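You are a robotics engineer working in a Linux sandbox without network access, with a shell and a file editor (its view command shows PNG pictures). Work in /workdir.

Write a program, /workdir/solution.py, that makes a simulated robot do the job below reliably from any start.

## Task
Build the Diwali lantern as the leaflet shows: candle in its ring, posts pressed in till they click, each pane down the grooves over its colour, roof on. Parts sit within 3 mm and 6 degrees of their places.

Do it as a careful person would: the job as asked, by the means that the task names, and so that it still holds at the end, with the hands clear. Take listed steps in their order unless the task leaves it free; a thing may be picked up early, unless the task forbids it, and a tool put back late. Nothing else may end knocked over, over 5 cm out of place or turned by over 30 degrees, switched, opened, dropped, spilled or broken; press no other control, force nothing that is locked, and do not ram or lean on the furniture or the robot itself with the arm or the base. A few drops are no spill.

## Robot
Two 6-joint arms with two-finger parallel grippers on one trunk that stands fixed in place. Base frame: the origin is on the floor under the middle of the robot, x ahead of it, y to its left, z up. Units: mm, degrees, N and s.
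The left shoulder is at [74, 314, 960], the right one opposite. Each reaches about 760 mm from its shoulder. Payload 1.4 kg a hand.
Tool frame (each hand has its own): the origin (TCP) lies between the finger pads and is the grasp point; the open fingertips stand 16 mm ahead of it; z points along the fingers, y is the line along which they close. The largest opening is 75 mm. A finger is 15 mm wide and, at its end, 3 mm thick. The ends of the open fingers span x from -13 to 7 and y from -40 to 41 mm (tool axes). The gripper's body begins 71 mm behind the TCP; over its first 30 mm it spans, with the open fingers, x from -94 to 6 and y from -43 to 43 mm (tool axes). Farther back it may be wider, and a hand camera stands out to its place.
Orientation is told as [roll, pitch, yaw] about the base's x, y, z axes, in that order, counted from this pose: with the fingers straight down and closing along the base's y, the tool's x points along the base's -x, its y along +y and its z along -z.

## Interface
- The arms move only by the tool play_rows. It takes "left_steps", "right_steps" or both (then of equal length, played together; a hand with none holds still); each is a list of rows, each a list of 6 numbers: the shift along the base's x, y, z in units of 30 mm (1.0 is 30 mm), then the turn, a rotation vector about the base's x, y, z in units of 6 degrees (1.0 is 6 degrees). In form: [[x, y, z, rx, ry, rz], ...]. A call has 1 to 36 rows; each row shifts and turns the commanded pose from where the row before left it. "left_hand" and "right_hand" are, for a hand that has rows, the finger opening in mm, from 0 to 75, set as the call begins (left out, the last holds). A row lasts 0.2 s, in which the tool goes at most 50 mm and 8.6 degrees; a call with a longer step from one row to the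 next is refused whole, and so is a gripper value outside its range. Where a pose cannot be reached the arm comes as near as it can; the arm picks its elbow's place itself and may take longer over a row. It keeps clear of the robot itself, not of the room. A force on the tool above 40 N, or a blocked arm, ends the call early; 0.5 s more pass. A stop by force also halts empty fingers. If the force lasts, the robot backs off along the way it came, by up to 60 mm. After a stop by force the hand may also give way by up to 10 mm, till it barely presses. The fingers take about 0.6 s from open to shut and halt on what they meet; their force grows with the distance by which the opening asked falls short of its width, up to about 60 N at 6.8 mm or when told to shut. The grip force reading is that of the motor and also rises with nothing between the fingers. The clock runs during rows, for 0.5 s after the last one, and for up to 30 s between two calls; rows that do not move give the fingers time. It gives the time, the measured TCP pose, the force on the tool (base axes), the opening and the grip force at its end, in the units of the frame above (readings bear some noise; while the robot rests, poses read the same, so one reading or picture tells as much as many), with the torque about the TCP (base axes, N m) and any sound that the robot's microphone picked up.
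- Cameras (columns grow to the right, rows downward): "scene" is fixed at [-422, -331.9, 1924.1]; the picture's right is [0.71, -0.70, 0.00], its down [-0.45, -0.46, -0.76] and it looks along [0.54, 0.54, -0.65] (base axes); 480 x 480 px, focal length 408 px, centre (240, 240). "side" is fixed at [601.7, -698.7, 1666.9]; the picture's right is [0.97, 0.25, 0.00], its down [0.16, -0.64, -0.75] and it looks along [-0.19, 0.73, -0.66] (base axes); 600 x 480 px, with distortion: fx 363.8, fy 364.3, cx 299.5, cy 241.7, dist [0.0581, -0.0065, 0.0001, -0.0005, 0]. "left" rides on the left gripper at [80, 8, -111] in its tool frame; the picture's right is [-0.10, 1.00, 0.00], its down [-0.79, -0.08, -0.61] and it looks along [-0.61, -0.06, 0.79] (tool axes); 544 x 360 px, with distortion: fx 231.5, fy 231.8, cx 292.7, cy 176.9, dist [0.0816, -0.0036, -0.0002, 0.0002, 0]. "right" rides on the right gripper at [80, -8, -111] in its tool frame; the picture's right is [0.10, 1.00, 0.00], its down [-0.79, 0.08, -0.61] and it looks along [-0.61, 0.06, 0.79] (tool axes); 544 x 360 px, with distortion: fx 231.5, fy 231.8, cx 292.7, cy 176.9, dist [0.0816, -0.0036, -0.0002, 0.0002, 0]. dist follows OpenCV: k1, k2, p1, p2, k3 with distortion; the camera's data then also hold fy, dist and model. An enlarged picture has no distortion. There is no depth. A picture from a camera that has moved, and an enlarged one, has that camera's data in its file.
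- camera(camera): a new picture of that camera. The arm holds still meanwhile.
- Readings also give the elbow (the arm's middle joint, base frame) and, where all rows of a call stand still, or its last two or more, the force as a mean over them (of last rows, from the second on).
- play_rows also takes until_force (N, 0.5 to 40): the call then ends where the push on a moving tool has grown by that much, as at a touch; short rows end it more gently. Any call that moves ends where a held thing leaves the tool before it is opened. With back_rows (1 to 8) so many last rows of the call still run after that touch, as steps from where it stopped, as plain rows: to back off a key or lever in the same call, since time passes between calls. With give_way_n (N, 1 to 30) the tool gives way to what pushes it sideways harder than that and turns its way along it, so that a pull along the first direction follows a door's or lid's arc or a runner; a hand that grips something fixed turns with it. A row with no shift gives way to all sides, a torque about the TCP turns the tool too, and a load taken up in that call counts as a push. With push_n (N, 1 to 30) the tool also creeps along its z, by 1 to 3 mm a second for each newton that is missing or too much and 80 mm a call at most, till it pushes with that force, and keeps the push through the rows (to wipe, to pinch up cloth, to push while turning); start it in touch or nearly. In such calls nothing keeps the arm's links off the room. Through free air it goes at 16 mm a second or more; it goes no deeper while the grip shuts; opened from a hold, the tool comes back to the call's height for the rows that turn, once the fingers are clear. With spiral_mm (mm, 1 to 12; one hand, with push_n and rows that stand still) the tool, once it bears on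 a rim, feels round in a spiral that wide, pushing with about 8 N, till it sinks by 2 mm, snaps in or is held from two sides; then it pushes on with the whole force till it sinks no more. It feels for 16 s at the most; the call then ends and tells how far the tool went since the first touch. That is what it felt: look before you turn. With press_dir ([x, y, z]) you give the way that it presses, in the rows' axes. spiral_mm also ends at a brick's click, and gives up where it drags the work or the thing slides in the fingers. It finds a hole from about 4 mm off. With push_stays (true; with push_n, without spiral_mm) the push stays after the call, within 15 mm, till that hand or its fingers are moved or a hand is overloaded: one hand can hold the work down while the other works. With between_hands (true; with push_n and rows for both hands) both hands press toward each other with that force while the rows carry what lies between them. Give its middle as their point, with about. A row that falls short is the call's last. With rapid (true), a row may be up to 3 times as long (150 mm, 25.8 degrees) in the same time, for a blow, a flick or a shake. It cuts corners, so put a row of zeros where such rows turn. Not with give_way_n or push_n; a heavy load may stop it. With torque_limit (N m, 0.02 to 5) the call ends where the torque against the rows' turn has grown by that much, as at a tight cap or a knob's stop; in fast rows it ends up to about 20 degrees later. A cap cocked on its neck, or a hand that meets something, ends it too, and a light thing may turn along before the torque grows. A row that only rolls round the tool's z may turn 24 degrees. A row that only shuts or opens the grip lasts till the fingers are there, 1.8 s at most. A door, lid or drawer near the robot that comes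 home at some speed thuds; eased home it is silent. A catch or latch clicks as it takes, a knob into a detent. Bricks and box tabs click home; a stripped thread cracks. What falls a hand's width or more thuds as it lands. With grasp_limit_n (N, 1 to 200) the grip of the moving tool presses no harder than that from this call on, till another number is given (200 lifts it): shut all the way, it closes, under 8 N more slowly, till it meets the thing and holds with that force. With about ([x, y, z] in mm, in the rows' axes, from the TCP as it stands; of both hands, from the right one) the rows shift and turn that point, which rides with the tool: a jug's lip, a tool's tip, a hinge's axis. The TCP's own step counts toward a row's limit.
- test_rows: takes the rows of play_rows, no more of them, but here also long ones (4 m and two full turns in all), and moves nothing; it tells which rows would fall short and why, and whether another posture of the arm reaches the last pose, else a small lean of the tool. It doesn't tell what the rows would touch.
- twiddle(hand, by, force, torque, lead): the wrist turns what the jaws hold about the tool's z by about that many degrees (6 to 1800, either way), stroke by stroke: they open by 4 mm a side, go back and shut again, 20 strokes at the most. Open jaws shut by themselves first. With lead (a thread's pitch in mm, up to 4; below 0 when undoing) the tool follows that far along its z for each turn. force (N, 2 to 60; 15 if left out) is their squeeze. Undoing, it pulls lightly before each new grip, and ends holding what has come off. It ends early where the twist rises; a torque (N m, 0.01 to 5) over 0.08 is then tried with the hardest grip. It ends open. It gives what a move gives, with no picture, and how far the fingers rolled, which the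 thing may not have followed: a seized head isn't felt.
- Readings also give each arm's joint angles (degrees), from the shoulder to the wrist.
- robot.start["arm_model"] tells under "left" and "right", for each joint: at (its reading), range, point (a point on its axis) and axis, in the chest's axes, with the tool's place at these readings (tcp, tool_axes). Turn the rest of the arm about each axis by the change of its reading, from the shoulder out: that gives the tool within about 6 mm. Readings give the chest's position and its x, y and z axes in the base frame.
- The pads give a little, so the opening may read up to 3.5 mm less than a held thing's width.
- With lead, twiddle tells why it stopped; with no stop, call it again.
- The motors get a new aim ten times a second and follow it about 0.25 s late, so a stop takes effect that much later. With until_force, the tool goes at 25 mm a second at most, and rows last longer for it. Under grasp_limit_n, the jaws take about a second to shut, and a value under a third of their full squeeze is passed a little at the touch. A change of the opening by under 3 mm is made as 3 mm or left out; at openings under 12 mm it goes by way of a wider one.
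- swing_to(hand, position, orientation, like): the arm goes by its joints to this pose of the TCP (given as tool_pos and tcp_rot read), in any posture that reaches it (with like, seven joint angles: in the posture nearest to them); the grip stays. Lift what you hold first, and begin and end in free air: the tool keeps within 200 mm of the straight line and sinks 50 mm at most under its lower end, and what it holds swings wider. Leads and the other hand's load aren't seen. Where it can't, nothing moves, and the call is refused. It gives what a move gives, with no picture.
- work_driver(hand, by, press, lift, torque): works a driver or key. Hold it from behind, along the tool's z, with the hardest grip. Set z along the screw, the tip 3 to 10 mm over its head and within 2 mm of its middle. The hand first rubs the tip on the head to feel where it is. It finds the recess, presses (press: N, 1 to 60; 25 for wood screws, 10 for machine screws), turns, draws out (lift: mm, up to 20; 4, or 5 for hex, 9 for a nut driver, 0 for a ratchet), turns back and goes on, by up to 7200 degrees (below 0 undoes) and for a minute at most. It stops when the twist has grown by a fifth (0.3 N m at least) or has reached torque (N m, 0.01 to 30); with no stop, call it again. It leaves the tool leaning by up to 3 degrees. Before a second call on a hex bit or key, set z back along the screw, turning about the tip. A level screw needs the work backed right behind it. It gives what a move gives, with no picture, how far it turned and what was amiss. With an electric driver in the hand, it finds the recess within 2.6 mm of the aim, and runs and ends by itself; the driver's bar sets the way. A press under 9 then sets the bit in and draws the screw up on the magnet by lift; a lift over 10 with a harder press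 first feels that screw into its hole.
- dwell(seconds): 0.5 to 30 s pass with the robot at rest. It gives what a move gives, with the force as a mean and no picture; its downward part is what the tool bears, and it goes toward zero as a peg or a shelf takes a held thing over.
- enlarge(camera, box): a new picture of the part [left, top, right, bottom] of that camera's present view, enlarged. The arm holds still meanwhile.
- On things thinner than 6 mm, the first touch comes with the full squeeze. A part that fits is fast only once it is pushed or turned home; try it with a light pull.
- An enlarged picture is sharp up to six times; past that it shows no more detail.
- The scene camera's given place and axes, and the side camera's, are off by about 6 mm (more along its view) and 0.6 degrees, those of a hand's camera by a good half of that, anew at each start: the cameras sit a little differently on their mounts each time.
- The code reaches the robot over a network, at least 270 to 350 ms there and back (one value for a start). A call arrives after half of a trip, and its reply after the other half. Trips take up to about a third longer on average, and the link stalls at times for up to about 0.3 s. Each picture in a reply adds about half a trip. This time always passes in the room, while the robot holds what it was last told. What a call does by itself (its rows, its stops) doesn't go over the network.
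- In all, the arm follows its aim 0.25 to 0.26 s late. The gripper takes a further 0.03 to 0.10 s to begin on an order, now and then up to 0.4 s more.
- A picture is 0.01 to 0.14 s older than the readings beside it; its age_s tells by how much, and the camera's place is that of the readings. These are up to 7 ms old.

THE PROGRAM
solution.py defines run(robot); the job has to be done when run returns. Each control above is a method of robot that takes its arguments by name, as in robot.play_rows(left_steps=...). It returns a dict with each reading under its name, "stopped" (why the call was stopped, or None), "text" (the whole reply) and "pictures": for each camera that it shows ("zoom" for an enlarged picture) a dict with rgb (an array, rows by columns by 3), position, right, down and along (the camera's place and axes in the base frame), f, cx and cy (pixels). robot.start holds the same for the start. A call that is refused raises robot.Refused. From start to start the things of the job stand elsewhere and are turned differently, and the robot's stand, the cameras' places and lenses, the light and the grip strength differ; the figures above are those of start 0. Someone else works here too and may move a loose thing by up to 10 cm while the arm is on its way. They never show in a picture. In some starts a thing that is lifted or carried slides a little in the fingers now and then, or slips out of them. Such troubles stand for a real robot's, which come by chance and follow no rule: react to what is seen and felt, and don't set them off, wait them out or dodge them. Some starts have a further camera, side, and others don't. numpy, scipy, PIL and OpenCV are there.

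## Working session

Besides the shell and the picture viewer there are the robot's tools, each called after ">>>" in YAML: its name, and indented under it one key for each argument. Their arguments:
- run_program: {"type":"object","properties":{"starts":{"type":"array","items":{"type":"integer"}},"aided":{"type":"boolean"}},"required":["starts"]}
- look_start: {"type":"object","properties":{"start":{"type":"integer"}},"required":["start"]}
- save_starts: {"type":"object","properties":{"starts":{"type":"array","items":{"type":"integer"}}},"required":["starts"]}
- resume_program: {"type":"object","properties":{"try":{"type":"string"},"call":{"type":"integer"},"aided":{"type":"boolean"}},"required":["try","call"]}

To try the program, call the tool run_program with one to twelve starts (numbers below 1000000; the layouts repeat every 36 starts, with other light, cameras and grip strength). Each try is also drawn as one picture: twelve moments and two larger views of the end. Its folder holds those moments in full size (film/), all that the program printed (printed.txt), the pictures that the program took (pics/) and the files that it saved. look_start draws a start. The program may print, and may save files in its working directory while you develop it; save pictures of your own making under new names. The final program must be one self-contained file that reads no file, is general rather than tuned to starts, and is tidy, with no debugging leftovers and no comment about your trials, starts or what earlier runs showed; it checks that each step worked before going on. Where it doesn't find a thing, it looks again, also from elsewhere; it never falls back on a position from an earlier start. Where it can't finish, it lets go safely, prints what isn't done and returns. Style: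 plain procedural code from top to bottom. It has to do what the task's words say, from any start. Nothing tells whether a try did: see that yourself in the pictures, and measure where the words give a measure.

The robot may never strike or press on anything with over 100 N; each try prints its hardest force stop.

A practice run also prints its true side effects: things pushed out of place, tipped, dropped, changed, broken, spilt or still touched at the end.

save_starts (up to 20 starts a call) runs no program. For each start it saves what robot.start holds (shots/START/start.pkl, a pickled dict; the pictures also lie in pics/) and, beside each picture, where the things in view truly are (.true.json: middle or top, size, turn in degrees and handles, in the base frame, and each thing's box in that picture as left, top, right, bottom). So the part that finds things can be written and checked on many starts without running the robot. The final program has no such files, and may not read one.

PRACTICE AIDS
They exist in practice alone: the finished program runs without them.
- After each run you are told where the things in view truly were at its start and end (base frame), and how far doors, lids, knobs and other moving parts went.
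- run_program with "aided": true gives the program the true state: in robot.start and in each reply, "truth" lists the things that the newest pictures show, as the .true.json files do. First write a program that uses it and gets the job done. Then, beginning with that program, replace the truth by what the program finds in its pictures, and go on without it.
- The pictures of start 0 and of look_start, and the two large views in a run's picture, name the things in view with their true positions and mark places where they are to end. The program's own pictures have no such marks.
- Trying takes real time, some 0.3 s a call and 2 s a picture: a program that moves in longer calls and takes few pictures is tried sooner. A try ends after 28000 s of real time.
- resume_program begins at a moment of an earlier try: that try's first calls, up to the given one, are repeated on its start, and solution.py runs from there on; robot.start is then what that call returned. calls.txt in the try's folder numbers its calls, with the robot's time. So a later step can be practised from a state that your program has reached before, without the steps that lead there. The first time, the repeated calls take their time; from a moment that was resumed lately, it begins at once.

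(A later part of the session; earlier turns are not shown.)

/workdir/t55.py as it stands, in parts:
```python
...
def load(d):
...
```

```bash
cd /workdir; cat src/i_survey.py src/d_models.py src/z_dbg.py
```

```text
# ---------------------------------------------------------------- survey

def sight_base(robot, hand, B):
    """Looks at the base from five very different postures. Returns the sightings."""
    b, poses, sightings = B[:3, 3], [], []
    for distance in range(300, 600, 45):
        tried = [viewpoint(hand, b, bearing(hand, b) + d, tilt, distance, roll)
                 for d, tilt, roll in itertools.product((-35, -18, 0, 18, 35), (5, 20, 35), (-12, 12))]
        poses += [T for T in tried if slack(hand, T, columns_of([])) > 8 and T[2, 3] > b[2] + 180]
        if distance > 300 and len(poses) > 16:
            break
    else:
        return []
    Q = np.array([inverse(hand, T) for T in poses])
    chosen = [norm(Q - Q.mean(0), axis=1).argmax()]
    while len(chosen) < 5:
        chosen.append(np.min([norm(Q - Q[k], axis=1) for k in chosen], 0).argmax())
    for k in sorted(chosen, key=lambda k: Q[k, 5]):
        move(robot, hand, [poses[k]])
        view = look(robot, hand, b + ring(115, 0, 8))
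        T = find_base(view, [b[2]])
        if T is not None:
            T, _, spread = fit([view], BASE, T, [15, 15, 15, 4, 4, 4])
            sightings.append((hand, view["q"], inv(view["pose"]) @ T, spread))
            b = T[:3, 3]
    return sightings


def get_bearings(robot):
    """Calibrates the cameras on the fingers and the arms on the base. Returns the base's pose, or None."""
    B, sightings = None, []
    for hand in HANDS:
        travel(robot, hand, parking(hand))
    for hand, side in HANDS.items():
        mounted, seen = False, []
        for x, y, heading, tilt in ((330, 200, -25, 15), (290, 130, -15, 0), (370, 200, -35, 10), (300, 260, -50, 5), (400, 100, -30, 20)):
            move(robot, hand, [shift(x, y * side, 1005) @ pointing(heading * side, tilt)])
            mounted = mounted or fit_mount(look(robot, hand, apply(tool(hand), [(0, 50, 20), (0, -50, 20), (0, 0, -15)])), hand)
            view = look(robot, hand)
            view["white"] = ARMS[hand]["white"] = white_of(view)
            B = find_base(view, range(700, 850, 35)) if B is None else B
            if mounted and B is not None:
                seen = sight_base(robot, hand, B)
                B = B if len(seen) > 2 else None
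            if len(seen) > 2:
                break
        travel(robot, hand, parking(hand))
        if len(seen) < 3:
            return None
        sightings += seen
    return calibrate(sightings)


def look_around(robot, hand, spots, count, tried):
    """Wide pictures from the poses that together show these spots best, away from the views tried."""
    columns, eyes, poses, shown = columns_of(standing_parts()), [], [], []
    z = max(spots[0, 2] + 270, columns[:, 2].max() + 70)
    for x, y, heading, tilt in itertools.product(range(240, 600, 60), range(0, 560, 70), range(-90, 91, 30), (0, 12, 24)):
        T = shift(x, y * HANDS[hand], z) @ pointing(heading, tilt)
        if slack(hand, T, columns) > 10 and (ARMS[OTHER[hand]]["load"] is None or hands_apart(T, tool(OTHER[hand])) > 90):
            camera = T @ ARMS[hand]["mount"]
            c = apply(inv(camera), [spots, spots + (0, 0, 125)])
            inside = (abs(c[..., 0]) < 0.9 * c[..., 2]) & (abs(c[..., 1] + 0.35 * c[..., 2]) < 0.38 * c[..., 2])
            shown.append(inside.all(0) / norm(c[0], axis=1))
            eyes.append(camera[:3, 3])
            poses.append(T)
    need, fresh, chosen = np.ones(len(spots)), np.ones(len(poses)), []
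    for view in tried:
        fresh[norm(eyes - view["pose"][:3, 3], axis=1) < 50] *= 0.3
    for _ in range(count):
        k = (fresh * (shown @ need)).argmax()
        need[shown[k] > 0] *= 0.35
        fresh[norm(eyes - eyes[k], axis=1) < 70] *= 0.3
        chosen.append(poses[k])
    views = []
    for T in sorted(chosen, key=lambda T: yaw_of(T @ DOWN) * HANDS[hand]):
        travel(robot, hand, T)
        views.append(look(robot, hand))
        if part_of("base")["pose"] is not None:
            register(views[-1], part_of("base")["pose"])
    travel(robot, hand, parking(hand))
    return views


def places_for(views, kind, board, colours=HUES):
    """Scored places where the views may show a part of this kind standing."""
    if kind == "pane":
        return [place for colour in colours for place in scan(views, pane_looks(colour), board, range(0, 180, 30), 4.0, 25, 5)]
    if kind == "post":
        return scan(views, POST_LOOKS, board + 14, (30,), 3.0, 20, 12)
    if kind == "candle":
        return scan(views, CANDLE_LOOKS, board, (0,), 3.0, 30, 3)
    return scan(views, ROOF_LOOKS if kind == "roof" else BASE_LOOKS, board + 14 * (kind == "base"), range(0, 60, 10), 5.0, 60, 3)


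def inspect(robot, hand, part):
    """Checks in a picture from near by that a part is at its rough pose, and measures it."""
    columns, middle = columns_of(standing_parts()), extent(part).mean(0)
    poses = [viewpoint(hand, middle, bearing(hand, middle) + d, tilt, distance)
             for d, tilt, distance in itertools.product((0, -30, 30, -60, 60), (10, 0, 20, 35), (270, 320, 380))]
    travel(robot, hand, max(poses, key=lambda T: min(slack(hand, T, columns), T[2, 3] - columns[:, 2].max() - 40, 8)))
    return check_standing(robot, hand, part, 16, 8)


def add_part(kind, pose, colour=None):
    PARTS.append({"kind": kind, "pose": pose, "home": pose, "seat": None, "colour": colour, "misses": 0, "state": "standing"})
    return PARTS[-1]


def survey(robot):
    """Calibrates the robot and finds every part."""
    B = get_bearings(robot)
    for _ in range(2):
        B = get_bearings(robot) if B is None else B
    if B is None:
        raise Trouble("the base was not found")
    base, board, views, found = add_part("base", B), B[2, 3] - 14, [], {}
    base["seat"] = np.eye(4)
    for _ in range(3):
        fresh = []
        for hand, side in HANDS.items():
            spots = np.array([(x, y * side, board) for x in range(240, 661, 30) for y in range(30, 511, 30)])
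            dbg("tag", "survey")  #DBG
            fresh += look_around(robot, hand, spots, 6, views)
            dbg("tag", "x")  #DBG
        views += fresh
        for kind in {"post", "pane", "candle", "roof"} - set(found):
            places = places_for(fresh, kind, board)
            T = lay_pattern(places, RACK if kind == "post" else ROW) if kind in FIXTURES else places[0][1] if places else None
            dbg("found", kind, T, [round(float(s), 2) for s, _ in places])  #DBG
            found.update({} if T is None else {kind: T})
        if len(found) == 4:
            break
    else:
        raise Trouble("not found: " + ", ".join({"post", "pane", "candle", "roof"} - set(found)))
    base["marks"] = marks_on(views, B)
    add_part("candle", found["candle"])
    for spot in RACK:
        add_part("post", found["post"] @ standing(*spot, 30))
    for spot in ROW:
        T = found["pane"] @ shift(*spot)
        add_part("pane", T, colour_at(views, apply(T, PANE_FACE)))
    add_part("roof", found["roof"])
    dbg("survey", [(p["kind"], p["pose"], p["colour"]) for p in PARTS], base["marks"])  #DBG


# ---------------------------------------------------------------- the kit

def ring(radius, z, count, start=0.0):
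    a = np.radians(start + np.arange(count) * 360 / count)
    return np.c_[radius * np.cos(a), radius * np.sin(a), np.full(count, z)]


def around(points):
    """Six copies, 60 degrees apart."""
    return [apply(turn("z", 60 * k), points) for k in range(6)]


def mirrored(points):
    return np.array([(x, s * y, z) for x, y, z in points for s in (1, -1)], float)


def base_model():
    """Origin in the middle of the top face; side k faces 60 k degrees."""
    marks = [np.array([(a, -20.3, 0.8), (b, -20.3, 0.8), (b, 20.3, 0.8), (a, 20.3, 0.8)]) for a, b in ((40.3, 57.95), (63.3, 73.9))]
    flat = around(marks[0]) + around(marks[1]) + around(ring(5.93, 0, 6, 30) + SOCKETS[0]) + [ring(23.5, 8, 24), ring(21, 8, 24)]
    return make_model([np.vstack([ring(87.7, 0, 6, 30), ring(87.7, -13.6, 6, 30)])], [(m, (0, 0, 1)) for m in flat], 1.6)


def post_model():
    """Origin where the peg meets the body; grooves face 30, 90, ... degrees."""
    section = [(10.57, 0)] + [apply(turn("z", -30), (r, 1.89, 0))[:2] for r in (5.88, 10.03)]
    rib = mirrored([(x, y, z) for x, y in section for z in (0, 106.8)] + [(10, 2.04, 112), (6.5, 0.3, 112)])
    core = np.vstack([ring(6.79, z, 6) for z in (0, 112)])
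    peg = np.vstack([ring(5.7, 0, 6, 30), ring(5.7, -8.5, 6, 30), ring(4.3, -10, 6, 30)])
    return make_model([core, peg] + around(rib))


def pane_model():
    """Origin in the middle of the lower edge; the faces look along x."""
    sheet = mirrored([(x, y, z) for x in (-1.7, 1.7) for y, z in ((25.4, 0), (28.1, 2.7), (28.1, 104.3), (25.4, 107))])
    petal = np.array([(0, 0.133, 0), (0, 0.575, 0.154), (0, 1, 0), (0, 0.575, -0.154)])
    flowers = [(apply(turn("x", 45 * k), petal) * size + (1.7 * face, 0, z), (face, 0, 0))
               for size, z in ((10.5, 20.75), (20.27, 53.15), (10.5, 85.55)) for k in range(8) for face in (1, -1)]
    return combine([(make_model([sheet], spacing=0.9), np.eye(4)), (make_model(prints=flowers, spacing=6), np.eye(4))])


def roof_model():
    """Origin in the middle of the lower rim; sides face as the base's do."""
    cover = np.vstack([ring(86.6, 0, 6, 30), ring(86.6, 12.1, 6, 30), ring(13.9, 40.2, 6, 30)])
    skirt = np.vstack([ring(11, 40.2, 24), ring(6, 47, 24)])
    knob = np.vstack([ring(10.9, 52.1, 24), ring(10.9, 65.7, 24), ring(3.1, 74, 24)])
    return make_model([cover, skirt, knob])


def candle_model():
    """Origin in the middle of the foot."""
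    shoulder = [ring(16.85 + 2.3 * np.cos(a), 38.7 + 2.3 * np.sin(a), 32) for a in np.linspace(0, np.pi / 2, 6)]
    flame = np.vstack([ring(2.5, 44, 24), ring(4.6, 48.3, 24), ring(0.45, 62, 24)])
    return make_model([np.vstack([ring(19.15, 0, 32)] + shoulder), flame], [(ring(15.07, 41, 24), (0, 0, 1))])


SOCKETS = ring(70, 0, 6, 30)
BASE, POST, PANE, ROOF, CANDLE = base_model(), post_model(), pane_model(), roof_model(), candle_model()
FINGER_CORNERS = np.array([(4.3, 0, 16), (4.3, 3.05, 16), (-7.1, 0, 15.6), (-7.1, 3.05, 15.6),
                           (11, 0, -57), (11, 11.25, -57), (-63.4, 0, -57), (-63.4, 3.05, -57)])
FINGER = make_model([np.vstack([FINGER_CORNERS[:4], list(itertools.product((11, -98), (0, 20), (-55, -70)))])])
PALM = make_model([mirrored([(x, 50, z) for x in (-94, 14) for z in (-60, -170)])])
FLIP = np.diag([1.0, -1, 1, 1])


def gripper(hand):
    """The hand's solids, with their poses in the tool frame."""
    half = shift(0, ARMS[hand]["width"] / 2, 0)
    return [(FINGER, half), (FINGER, FLIP @ half), (PALM, np.eye(4))]


def look(robot, hand, points=None, pad=8):
    """An undistorted picture from the hand's camera, zoomed in on these points if any are given."""
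    arm = ARMS[hand]
    pose = tool(hand) @ arm["mount"]
    box = np.array([0, 0, 544, 360.0])
    if points is not None:
        c = apply(inv(pose), points)
        ray = c[:, :2] / np.maximum(c[:, 2:], 20)
        uv = np.clip(ray * (1 + 0.08 * (ray ** 2).sum(1)[:, None]) * 231.5 + (292.7, 176.9), 0, box[2:])
        half = box[2:] / 2 * np.clip(((np.ptp(uv, axis=0) + 2 * pad) / box[2:]).max(), 1 / 6, 1)
        middle = np.clip((uv.min(0) + uv.max(0)) / 2, half, box[2:] - half)
        box = np.r_[middle - half, middle + half]
    picture = robot.enlarge(camera=hand, box=box.round().astype(int).tolist())["pictures"]["zoom"]
    view = {"rgb": np.asarray(picture["rgb"], np.uint8), "pose": pose, "f": picture["f"], "white": arm["white"],
            "centre": np.array([picture["cx"], picture["cy"]]), "arm": hand, "q": arm["q"].copy(),
            "hand": [(model, inv(pose) @ tool(h) @ T) for h in (hand, OTHER[hand]) for model, T in gripper(h)]}
    add_edges(view)
    dbg("look", hand, view)  #DBG
    return view


def viewpoint(hand, target, heading, tilt, distance, roll=0, aim=21):
    """The tool pose from which the camera sees the target at this distance, aim degrees clear of the fingertips."""
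    T = turn("z", heading) @ turn("x", roll) @ pointing(0, tilt)
    return shift(*(target - apply(T @ ARMS[hand]["mount"] @ turn("x", aim), (0, 0, distance)))) @ T




LOG = []
def dbg(kind, *a):
    if kind == 'play':
        h, r = a; LOG.append(dict(kind=kind, h=h, cmd=ARMS[h]['command'].copy(), tool=tool(h), r={k: v for k, v in r.items() if k not in ('pictures','truth')}))
    elif kind == 'look':
        h, v = a; v['id'] = sum(l['kind'] == 'look' for l in LOG)
        LOG.append(dict(kind=kind, h=h, width=ARMS[h]['width'], mount=ARMS[h]['mount'].copy(), **{k: np.copy(v[k]) for k in ('pose', 'f', 'q', 'centre', 'id')}))
    else:
        LOG.append(dict(kind=kind, a=a))


def dump():
    import pickle
    pickle.dump(LOG, open('log.pkl', 'wb'))
```

```bash
cd /workdir; python -c "
import pickle
s=pickle.load(open('shots/0/start.pkl','rb'))
for j in s['arm_model']['left'] if isinstance(s['arm_model']['left'],list) else s['arm_model']['left'].items(): print(j)
"; ls runs | tail -20; cat show.py; cat sub.py
```

```text
('at', [-43.67, 4.04, 0.0, 102.19, 73.54, 90.53, -43.39])
('range', [[-148.0, 173.0], [-88.0, 118.0], [0.0, 0.0], [2.0, 175.0], [-88.0, 88.0], [2.0, 178.0], [-118.0, 118.0]])
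('point', [[60.0, 300.0, -40.9], [74.5, 313.8, 0.0], [74.5, 313.8, 0.0], [88.0, 326.6, 263.3], [270.3, 500.6, 252.4], [299.0, 528.1, 178.6], [270.3, 501.2, 143.1]])
('axis', [[0.0, 0.0, -1.0], [-0.6904, 0.7234, 0.0], [0.0, 0.0, 0.0], [-0.6904, 0.7234, 0.0], [-0.6904, 0.7234, 0.0], [0.7234, 0.6904, 0.0038], [0.0036, -0.0093, 1.0]])
('slides', [False, False, False, False, False, False, False])
('tcp', [225.8, 502.2, 12.3])
('tool_axes', [[-1.0, -0.0049, 0.0036], [-0.0048, 0.9999, 0.0093], [-0.0036, 0.0093, -1.0]])
030_start22
030_start32
031_start39
031_start40
031_start42
031_start43
031_start44
031_start46
031_start47
031_start49
032_start14
033_start22
034_start32
035_start3
036_start3
036_start8
037_start13
037_start19
037_start3
037_start8
import sys,pickle,numpy as np,glob
np.set_printoptions(precision=1,suppress=True,linewidth=200)
exec(open('/workdir/src/a_geom.py').read())
d=sorted(glob.glob('/workdir/runs/'+sys.argv[1]+'*'))[0]; kinds=sys.argv[2].split(',') if len(sys.argv)>2 else None
L=pickle.load(open(d+'/log.pkl','rb')); n=0
def f(a):
    if isinstance(a,np.ndarray) and a.shape==(4,4): return 'P(%.1f %.1f %.1f y%.1f l%.1f)'%(*a[:3,3],yaw_of(a),lean_of(a))
    if isinstance(a,np.ndarray): return str(a.round(2)) if a.size<20 else '[%d rms %.2f]'%(a.size,np.sqrt((a**2).mean()))
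    if isinstance(a,float): return '%.2f'%a
    return str(a)[:200]
lo,hi=(int(sys.argv[3]),int(sys.argv[4])) if len(sys.argv)>4 else (0,10**9)
for l in L:
    k=l['kind']
    if k in('play','look'): n+=1
    if not lo<=n<=hi: continue
    if k=='play':
        r=l['r']; h=l['h']
        if (kinds and 'play' in kinds) or r['stopped'] or 'heard' in r['text'] or 'out of reach' in r['text']:
            print(n,'play',h,'t%.0f'%r['time_s'],l['tool'][:3,3],'F',np.array(r[h+'_ft_force']),'w',r[h+'_grip_width'],r['stopped'],[x for x in r['text'].splitlines() if x.startswith('heard') or 'out of reach' in x])
    elif k=='look':
        if kinds and 'look' in kinds: print(n,'look',l['h'],l['id'])
    elif k not in('truth','tag') and (not kinds or k in kinds or 'all' in kinds): print(n,k,*[f(a) for a in l['a']])
def sub(f,a,b):
    s=open('/workdir/src/'+f).read(); assert s.count(a)==1,(f,a,s.count(a)); open('/workdir/src/'+f,'w').write(s.replace(a,b))
```

```bash
cd /workdir; cat src/c_vision.py src/e_find.py src/f_calib.py
```

```text
# ---------------------------------------------------------------- edge models

def make_model(solids=(), prints=(), spacing=2.0):
    """Edge samples of convex solids (corner lists) and of flat printed outlines (corners, normal)."""
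    edges, hulls = [], []
    for corners in solids:
        hull = ConvexHull(corners)
        hulls.append(np.unique(hull.equations.round(4), axis=0))
        for face, (ends, others) in enumerate(zip(hull.simplices, hull.neighbors)):
            for k, other in enumerate(others):
                n1, n2 = hull.equations[face, :3], hull.equations[other, :3]
                if other > face and n1 @ n2 < 0.9995:
                    edges.append((hull.points[ends[k - 1]], hull.points[ends[k - 2]], n1, n2, n1 @ n2 < 0.93))
    for corners, normal in prints:
        edges += [(a, b, normal, normal, True) for a, b in zip(corners, np.roll(corners, 1, 0))]
    rows = []
    for a, b, n1, n2, crisp in edges:
        length = norm(b - a)
        count = int(np.ceil(length / spacing / max(1, (length / 12) ** 0.5)))
        if length > 1.2:
            rows += [np.r_[a + (b - a) * (k + 0.5) / count, (b - a) / length, n1, n2, crisp] for k in range(count)]
    corners = np.vstack(list(solids) + [c for c, _ in prints])
    middle = (corners.min(0) + corners.max(0)) / 2
    return {"samples": np.array(rows), "hulls": hulls, "middle": middle, "reach": norm(corners - middle, axis=1).max()}


def combine(pieces):
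    """One model from (model, pose) pairs."""
    samples, hulls = [], []
    for model, T in pieces:
        s, R = model["samples"], T[:3, :3]
        samples.append(np.c_[apply(T, s[:, :3]), s[:, 3:6] @ R.T, s[:, 6:9] @ R.T, s[:, 9:12] @ R.T, s[:, 12]])
        hulls += [planes @ inv(T) for planes in model["hulls"]]
    samples = np.vstack(samples)
    middle = samples[:, :3].mean(0)
    return {"samples": samples, "hulls": hulls, "middle": middle, "reach": norm(samples[:, :3] - middle, axis=1).max() + 3}


def hidden(model, T, eye, points):
    """Which points the model, at pose T, hides from the eye."""
    back = inv(T)
    eye, points = apply(back, eye), apply(back, points)
    rays = eye - points
    rays /= norm(rays, axis=1)[:, None]
    covered = np.zeros(len(points), bool)
    near = np.flatnonzero(norm(np.cross(model["middle"] - points, rays), axis=1) < model["reach"])
    for planes in model["hulls"]:
        height = points[near] @ planes[:, :3].T + planes[:, 3] + 0.03
        rate = rays[near] @ planes[:, :3].T + 1e-9
        enter = np.where(rate < 0, -height / rate, 0).max(1)
        leave = np.where(rate > 0, -height / rate, 1e9).min(1)
        covered[near] |= leave > np.maximum(enter, 0) + 0.1
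    return covered


def project(view, points):
    c = (points - view["pose"][:3, 3]) @ view["pose"][:3, :3]
    return c[..., :2] / np.maximum(c[..., 2:], 1) * view["f"] + view["centre"]


def in_picture(view, uv, margin=3):
    return ((uv > margin) & (uv < np.array(view["rgb"].shape[1::-1]) - 1 - margin)).all(-1)


def visible(view, model, T, others):
    """The model's edge samples that this view can show: points and directions in the model's frame."""
    s = model["samples"]
    eye = view["pose"][:3, 3]
    rays = apply(inv(T), eye) - s[:, :3]
    rays /= norm(rays, axis=1)[:, None]
    f1, f2 = (rays * s[:, 6:9]).sum(1), (rays * s[:, 9:12]).sum(1)
    drawn = np.where(s[:, 12] > 0, np.maximum(f1, f2) > 0.08, f1 * f2 < 0)
    s = s[drawn & in_picture(view, project(view, apply(T, s[:, :3])))]
    for blocker, pose in [(model, T)] + list(others) + [(m, view["pose"] @ P) for m, P in view["hand"]]:
        s = s[~hidden(blocker, pose, eye, apply(T, s[:, :3]))]
    return s[:, :3], s[:, 3:6]


def outline(view, T, points, directions):
    """Pixels and pixel normals of edge samples."""
    uv = project(view, apply(T, points))
    along = project(view, apply(T, points + 0.1 * directions)) - uv
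    along /= norm(along, axis=1)[:, None] + 1e-9
    return uv, np.c_[-along[:, 1], along[:, 0]]


def sample(image, uv):
    flat = uv.reshape(len(uv), -1, 2).astype(np.float32)
    values = cv2.remap(image, flat, None, cv2.INTER_LINEAR, borderMode=cv2.BORDER_CONSTANT)
    return values.reshape(uv.shape[:-1] + image.shape[2:])


def add_edges(view):
    """Stores the picture's colour gradients and its edge directions (doubled angle, 0 to 1 long)."""
    sharp, blurred = [cv2.GaussianBlur(view["rgb"].astype(np.float32), (0, 0), sigma) for sigma in (0.9, 5)]
    opponent = np.float32([[0.33, 0.8, 0.4], [0.33, -0.8, 0.4], [0.33, 0, -0.8]])
    gx, gy = [cv2.Sobel(sharp, -1, dx, 1 - dx) / 8 / (blurred + 20) @ opponent for dx in (1, 0)]
    xx, yy, xy = (gx * gx).sum(2), (gy * gy).sum(2), (gx * gy).sum(2)
    power = xx + yy
    view["floor"] = max(3 * np.sqrt(np.percentile(power, 25)), 0.008)
    view["tensor"] = np.dstack([xx, xy, yy])
    scale = cv2.dilate(power, np.ones((5, 5))) + view["floor"] ** 2 * 2
    view["field"] = np.dstack([xx - yy, 2 * xy]) / scale[..., None]


def search(views, seen, T, frame, spans, step):
    """The pose on a grid round T (spans along and about the frame's axes) that meets the most edges."""
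    points = np.vstack([p for p, _ in seen])
    local = apply(inv(frame) @ T, points)
    levers = [np.sqrt((np.delete(local, k, 1) ** 2).sum(1).mean()) for k in range(3)]
    steps = np.r_[step, step, step, np.degrees(step / np.array(levers))]
    axes = [np.linspace(-s, s, 2 * int(np.ceil(s / d)) + 1) for s, d in zip(spans, steps)]
    grid = np.array(list(itertools.product(*axes)))
    poses = frame @ pose_of(grid) @ inv(frame) @ T
    score, count = np.zeros(len(grid)), 0
    for view, (points, directions) in zip(views, seen):
        if len(points) < 8:
            continue
        chosen = np.random.default_rng(0).permutation(len(points))[:250]
        points, normals = points[chosen], outline(view, T, points[chosen], directions[chosen])[1]
        doubled = np.c_[normals[:, 0] ** 2 - normals[:, 1] ** 2, 2 * normals[:, 0] * normals[:, 1]]
        pixels = view["f"] / norm(apply(T, points.mean(0)) - view["pose"][:3, 3])
        field = cv2.GaussianBlur(view["field"], (0, 0), max(0.5, 0.4 * step * pixels))
        relative = (inv(view["pose"]) @ poses)[:, :3].astype(np.float32)
        points = np.c_[points, np.ones(len(points))].T.astype(np.float32)
        for k in range(0, len(grid), 4000):
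            c = relative[k:k + 4000] @ points
            uv = np.moveaxis(c[:, :2] / np.maximum(c[:, 2:], 1), 1, 2) * view["f"] + np.float32(view["centre"])
            score[k:k + 4000] += np.einsum("gnk,nk->g", sample(field, uv), doubled)
        count += points.shape[1]
    score *= 1 - 0.1 * ((grid / (np.array(spans) + 1e-9)) ** 2).mean(1)
    return poses[score.argmax()]


def nearest_edges(view, uv, normals, radius):
    """For each sample, how far along its normal the likeliest edge lies, and how clear it is."""
    offsets = np.arange(-np.ceil(radius) - 1, np.ceil(radius) + 1.1, 0.5)
    spots = uv[:, None] + offsets[:, None] * normals[:, None]
    along = np.c_[normals[:, 1], -normals[:, 0]][:, None]
    tensor = sum(sample(view["tensor"], spots + k * along) for k in (-1.2, 0, 1.2)) / 3
    nx, ny = normals[:, :1], normals[:, 1:]
    across = tensor[..., 0] * nx * nx + 2 * tensor[..., 1] * nx * ny + tensor[..., 2] * ny * ny
    slope = np.sqrt(np.maximum(across, 0))
    aligned = across > 0.75 * (tensor[..., 0] + tensor[..., 2])
    peak = (slope[:, 1:-1] >= slope[:, :-2]) & (slope[:, 1:-1] > slope[:, 2:]) & aligned[:, 1:-1]
    clear = peak * np.clip(slope[:, 1:-1] / view["floor"] - 0.7, 0, None)
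    clear /= clear + 1.5
    best = (clear * np.exp(-(offsets[1:-1] / radius) ** 2)).argmax(1)
    rows = np.arange(len(uv))
    a, b, c = slope[rows, best], slope[rows, best + 1], slope[rows, best + 2]
    return offsets[best + 1] + 0.25 * np.clip((c - a) / (2 * b - a - c + 1e-9), -1, 1), clear[rows, best]


def fit(views, model, T, trust, spans=None, step=1.0, frame=None, others=()):
    """Fits the model to the views from pose T; trust and spans refer to the frame's six axes.

    Returns the pose, the share of its edges that the pictures show, and the pose's covariance."""
    frame = T if frame is None else frame
    seen = [visible(view, model, T, others) for view in views]
    if sum(len(p) for p, _ in seen) < 16:
        return T, 0.0, np.diag(np.square(trust))
    start = T
    if spans is not None:
        T = search(views, seen, T, frame, spans, step)
    stiffness = np.diag(1 / np.square(trust))
    for stage, radius in enumerate((1.5 * step, step, 0.7 * step, 0.5, 0.4, 0.4)):
        if stage in (0, 3):
            seen = [visible(view, model, T, others) for view in views]
        here = T @ inv(start) @ frame
        slopes, gaps, weights, scales = [], [], [], []
        for view, (points, directions) in zip(views, seen):
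            if len(points) < 4:
                continue
            uv, normals = outline(view, T, points, directions)
            pixels = view["f"] / norm(apply(T, points.mean(0)) - view["pose"][:3, 3])
            gap, clear = nearest_edges(view, uv, normals, max(radius * pixels, 1.5))
            nudged = here @ pose_of(0.01 * np.eye(6)) @ inv(here) @ T
            slopes.append(np.array([((project(view, apply(N, points)) - uv) * normals).sum(1) / 0.01 for N in nudged]).T)
            gaps.append(gap)
            weights.append(clear)
            scales.append(np.full(len(gap), max(0.45 * radius * pixels, 0.6)))
        if not gaps:
            return start, 0.0, inv(stiffness)
        J, gap, weight, scale = map(np.concatenate, (slopes, gaps, weights, scales))
        drift = difference(np.eye(4), inv(frame) @ here)
        x = np.zeros(6)
        for _ in range(6):
            w = 0.25 * weight / (1 + ((gap - J @ x) / scale) ** 2) ** 2 / scale ** 2
            information = J.T @ (J * w[:, None]) + stiffness
            x = np.linalg.solve(information, J.T @ (w * gap) - stiffness @ drift)
        T = here @ pose_of(x) @ inv(here) @ T
    share = ((abs(gap - J @ x) < 1.6 * scale) & (weight > 0.2)).mean()
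    return T, share, inv(information)


# ---------------------------------------------------------------- finding things by colour

HUES = {"pink": (322, 20), "green": (148, 32), "yellow": (48, 13)}


def ramp(value, low, high):
    return np.clip((value - low) / (high - low), 0, 1)


def outside(view, shapes, margin=0):
    """A map of the pixels that none of these convex sets of points covers."""
    free = np.ones(view["rgb"].shape[:2], np.float32)
    for points in shapes:
        points = points[apply(inv(view["pose"]), points)[:, 2] > 15]
        if len(points):
            cv2.fillConvexPoly(free, cv2.convexHull(project(view, points).astype(np.int32)), 0)
    return cv2.erode(free, np.ones((2 * margin + 1, 2 * margin + 1)))


def colour_maps(view):
    """How much each pixel looks like each colour of the kit; the grey fingers give the white balance."""
    if "maps" in view:
        return view["maps"]
    hsv = cv2.cvtColor(cv2.GaussianBlur(view["rgb"] / view["white"], (0, 0), 0.8).astype(np.float32), cv2.COLOR_RGB2HSV)
    hue, strength, value = hsv[..., 0], hsv[..., 1], hsv[..., 2] / np.percentile(hsv[..., 2], 85)

    def like(middle, width, weakest):
        return ramp(abs(wrap(hue - middle)), width + 5, width - 3) * ramp(strength, weakest - 0.08, weakest + 0.04) * ramp(value, 0.1, 0.2)

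    maps = {name: like(*HUES[name], 0.5 if name == "yellow" else 0.35) for name in HUES}
    maps["vivid"] = np.max(list(maps.values()), 0)
    maps["dark"] = ramp(value, 0.72, 0.55) * ramp(strength, 0.45, 0.3)
    maps["red"], maps["gold"], maps["flame"] = like(358, 12, 0.35), like(36, 18, 0.62), like(36, 11, 0.42) * ramp(value, 0.6, 0.8)
    maps["pale"] = ramp(value, 0.55, 0.75) * ramp(strength, 0.3, 0.18)
    maps["brass"], maps["glow"] = np.maximum(maps["gold"], maps["flame"]), cv2.dilate(maps["flame"], np.ones((7, 7)))
    maps["open"] = outside(view, [apply(view["pose"] @ T, model["samples"][:, :3]) for model, T in view["hand"]])
    view["maps"] = {name: (image * maps["open"]).astype(np.float32) for name, image in maps.items()}
    return view["maps"]


def match(views, pattern, poses):
    """How well a thing at each of these poses accounts for the colours in the views, from 0 to 1.

    The pattern lists (colour, wanted or not, points in the thing's frame)."""
    roots, weights = np.zeros(len(poses)), np.zeros(len(poses))
    middles = poses[:, :3] @ np.r_[pattern[0][2].mean(0), 1]
    for view in views:
        maps = colour_maps(view)
        score, weight = np.ones(len(poses)), in_picture(view, project(view, middles)).astype(float)
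        for colour, wanted, points in pattern:
            live = np.flatnonzero((score > 0.05) & (weight > 0))
            for some in np.array_split(live, len(live) // 20000 + 1) if len(live) else ():
                uv = project(view, points @ poses[some, :3, :3].transpose(0, 2, 1) + poses[some, None, :3, 3])
                free = sample(maps["open"], uv).mean(1)
                share = sample(maps[colour], uv).mean(1) / (free + 1e-6)
                score[some] *= share if wanted else 1 - 0.7 * share
                weight[some] = np.minimum(weight[some], ramp(free, 0.55, 0.9))
        roots, weights = roots + weight * np.sqrt(score), weights + weight
    return (roots / np.maximum(weights, 1)) ** 2


def scan(views, pattern, z, yaws=(0,), step=4.0, apart=30, most=8):
    """The likeliest places for a thing at height z, as (score, pose), the best first."""
    x, y = np.meshgrid(np.arange(170, 720, step), np.arange(-640, 640, step), indexing="ij")
    spots = np.c_[x.ravel(), y.ravel(), np.full(x.size, z)]
    poses = pose_of(np.c_[spots, 0 * spots])
    scores = np.array([match(views, pattern, poses @ turn("z", yaw)) for yaw in yaws])
    best, found = cv2.GaussianBlur(scores.max(0).reshape(x.shape), (0, 0), 0.7).ravel(), []
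    while len(found) < most and best.max() > 0.1:
        k = best.argmax()
        found.append((best[k], standing(*spots[k], yaws[scores[:, k].argmax()])))
        best[norm(spots - spots[k], axis=1) < apart] = 0
    return found


def column(heights, y=0):
    return np.array([(0, y, z) for z in heights], float)


RACK = np.array([(x, y, 0) for x in (-70, 0, 70) for y in (-30, 30)], float)
ROW = np.array([(x, 0, 0) for x in range(-125, 126, 50)], float)
PANE_FACE = mirrored([(0, 21, z) for z in (75, 88, 101)])
MARKS = ((0, 40.3, 57.95), (0, 63.3, 73.9), (1, -20.3, 20.3))
BASE_LOOKS = [("vivid", True, np.vstack(around([(49, -13, 0), (49, 13, 0), (68, -13, 0), (68, 13, 0)]))),
              ("dark", True, np.vstack([ring(r, 0, 6, 30) for r in (31, 54, 80)] + [ring(32, 0, 6)]))]
POST_LOOKS = [("gold", True, column(range(6, 95, 12))), ("brass", True, ring(4, 111, 5)),
              ("brass", False, ring(19, 112, 10)), ("gold", False, ring(18, 0, 10))]
ROOF_LOOKS = [("red", True, np.vstack([ring(76, 16, 6, 30), ring(64, 17, 6), ring(40, 32, 6)])), ("red", False, ring(88, 6, 6)),
              ("glow", True, ring(5, 68, 3))]
CANDLE_LOOKS = [("glow", True, column((48, 54))), ("pale", True, ring(16, 42, 12)), ("pale", True, ring(16, 15, 8)), ("brass", False, ring(24, 50, 12))]


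def pane_looks(colour):
    return [(colour, True, PANE_FACE), (colour, False, PANE_FACE * (1, 1.7, 1)), (colour, False, mirrored([(0, 15, 119)]))]


def lay_pattern(places, pattern):
    """The pose that lays a pattern of points best on these scored places; None if too few of them meet one."""
    scores, spots = np.array([s for s, _ in places]), np.array([T[:3, 3] for _, T in places])

    def support(T):
        return (scores * np.exp(-(norm(apply(T, pattern)[:, None] - spots, axis=2) / 11) ** 2)).max(1)

    guesses = [standing(*spot, yaw) @ shift(*-point) for spot in spots for point in pattern for yaw in range(-90, 90, 3)]
    if not guesses:
        return None
    T = max(guesses, key=lambda T: support(T).sum())
    x = least_squares(lambda x: 1 - support(T @ standing(x[0], x[1], 0, x[2])), np.zeros(3)).x
    T = T @ standing(x[0], x[1], 0, x[2])
    dbg("pattern", T, support(T))  #DBG
    return T if (support(T) > 0.09).sum() >= 5 else None


def colour_at(views, points):
    """The kit's colour that these points show most in the views."""
    return max(HUES, key=lambda colour: sum(sample(colour_maps(view)[colour], project(view, points)).sum() for view in views))


def marks_on(views, B):
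    return [colour_at(views, apply(B @ turn("z", 60 * k), mirrored([(x, 8, 0) for x in (46, 52, 68)]))) for k in range(6)]


def white_of(view):
    """The colour of the fingers in a wide picture, scaled to a mean of one."""
    pad = [(x, 0, z) for z in range(-45, -10, 2) for x in range(-20, 0, 2)]
    colour = np.vstack([sample(view["rgb"], project(view, apply(view["pose"] @ T, pad))) for _, T in view["hand"][:2]]).mean(0)
    return colour / colour.mean()


def ray_frame(view, point):
    """A frame at the point whose z runs toward the camera."""
    z = view["pose"][:3, 3] - point
    z /= norm(z)
    y = np.cross(z, view["pose"][:3, 0])
    y /= norm(y)
    T = shift(*point)
    T[:3, :3] = np.c_[np.cross(y, z), y, z]
    return T


def register(view, B):
    """Turns the view so that the base, if it shows there, is seen where it is known to be."""
    T, share, _ = fit([view], BASE, B, [15, 15, 8, 1, 1, 1], [22, 22, 0, 0, 0, 0], 2.0, ray_frame(view, B[:3, 3]))
    eye = view["pose"][:3, 3]
    dbg("register", view.get("id"), share, norm(np.cross(T[:3, 3] - eye, B[:3, 3] - eye)) / norm(B[:3, 3] - eye))  #DBG
    if share > 0.45:
        view["pose"][:3, :3] = Rotation.align_vectors([B[:3, 3] - eye], [T[:3, 3] - eye])[0].as_matrix() @ view["pose"][:3, :3]


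def overlay_base(view, T):
    """Lays the base's colour marks over those in the picture, from a rough pose."""
    x, y = np.meshgrid(np.arange(26, 76, 3.0), np.arange(-36, 37, 3.0))
    side = np.c_[x.ravel(), y.ravel(), np.zeros(x.size)][(abs(y) < 0.577 * x).ravel()]
    frame, maps = ray_frame(view, T[:3, 3]), colour_maps(view)
    pixels = view["f"] / norm(T[:3, 3] - view["pose"][:3, 3])
    points, guess = apply(inv(frame) @ T, np.vstack(around(side))), np.zeros(6)
    for blur in (5.0, 2.5):
        image = cv2.GaussianBlur(maps["vivid"], (0, 0), blur * pixels * 0.9)
        band = [ndtr((side[:, k] - a) / blur) - ndtr((side[:, k] - b) / blur) for k, a, b in MARKS]
        wanted = np.tile((band[0] + band[1]) * band[2], 6)
        usable = sample(cv2.erode(maps["open"], np.ones((7, 7)), borderValue=0), project(view, apply(frame @ pose_of(guess), points)))

        def misfit(g):
            return np.r_[(sample(image, project(view, apply(frame @ pose_of(g - 100), points))) - wanted) * usable,
                         (g - 100) / [30, 30, 60, 8, 8, 10] * 0.4]

        guess = least_squares(misfit, guess + 100, diff_step=0.005, loss="cauchy", f_scale=0.2, max_nfev=15).x - 100
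    return frame @ pose_of(guess) @ inv(frame) @ T


def find_base(view, heights):
    """The base in one picture, with no idea where it is; None if it is not there."""
    places = [p for z in heights for p in scan([view], BASE_LOOKS, z, range(0, 60, 10), 5.0, most=1)]
    for _, T in sorted(places, key=lambda p: -p[0])[:3]:
        T, share, _ = fit([view], BASE, overlay_base(view, T), [15, 15, 15, 4, 4, 4], None, 1.5)
        if share > 0.45 and lean_of(T) < 12:
            return T
    return None


# ---------------------------------------------------------------- calibration

def fit_mount(view, hand):
    """Corrects the camera's place on the hand from a picture of the open fingers."""
    arm = ARMS[hand]
    corners = FINGER_CORNERS + (0, arm["width"] / 2, 0)
    fingers, T = make_model([corners, corners * (1, -1, 1)], spacing=1.0), view["pose"] @ inv(arm["mount"])
    bare = [dict(view, hand=[])]
    T = fit(bare, fingers, T, [4, 4, 4, 0.3, 0.3, 0.3], [10, 10, 9, 0, 0, 0], 0.7, ray_frame(view, T[:3, 3]))[0]
    T, share, _ = fit(bare, fingers, T, [4, 4, 4, 0.3, 0.3, 0.3], None, 0.5)
    if share > 0.5:
        arm["mount"] = inv(T) @ view["pose"]
    return share > 0.5


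def calibrate(sightings):
    """Finds the joints' offsets from sightings (hand, joint angles, base in the camera, covariance) of the base.

    Returns the base's pose, or None if the sightings disagree."""
    def seen(hand, q, M):
        return forward(hand, q) @ ARMS[hand]["mount"] @ M

    poses = [seen(hand, q + ARMS[hand]["offset"], M) for hand, q, M, _ in sightings]
    guess = standing(*np.median([T[:3, 3] for T in poses], 0), yaw_of(poses[0]))
    terms = []
    for (hand, q, M, spread), T in zip(sightings, poses):
        M = M @ turn("z", 60 * round((yaw_of(guess) - yaw_of(T)) / 60))
        J = np.array([difference(seen(hand, q, M), seen(hand, q + d, M)) for d in 0.15 * np.eye(6)])
        axes = np.kron(np.eye(2), T[:3, :3])
        terms.append((hand, q, M, inv(np.linalg.cholesky(J.T @ J + axes @ spread @ axes.T + np.diag([0.3] * 3 + [0.01] * 3)))))

    def misfit(x):
        offsets, B = dict(zip(HANDS, x[:12].reshape(2, 6))), guess @ standing(*x[12:])
        return np.concatenate([W @ difference(B, seen(hand, q + offsets[hand], M)) for hand, q, M, W in terms] + [x[:12] / 2.0])

    result = least_squares(misfit, np.zeros(16), loss="soft_l1", f_scale=2)
    dbg("calib", result.x, result.fun)  #DBG
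    if result.fun.std() > 1.4:
        return None
    for hand, offset in zip(HANDS, result.x[:12].reshape(2, 6)):
        ARMS[hand]["offset"] = offset
    return guess @ standing(*result.x[12:])
```

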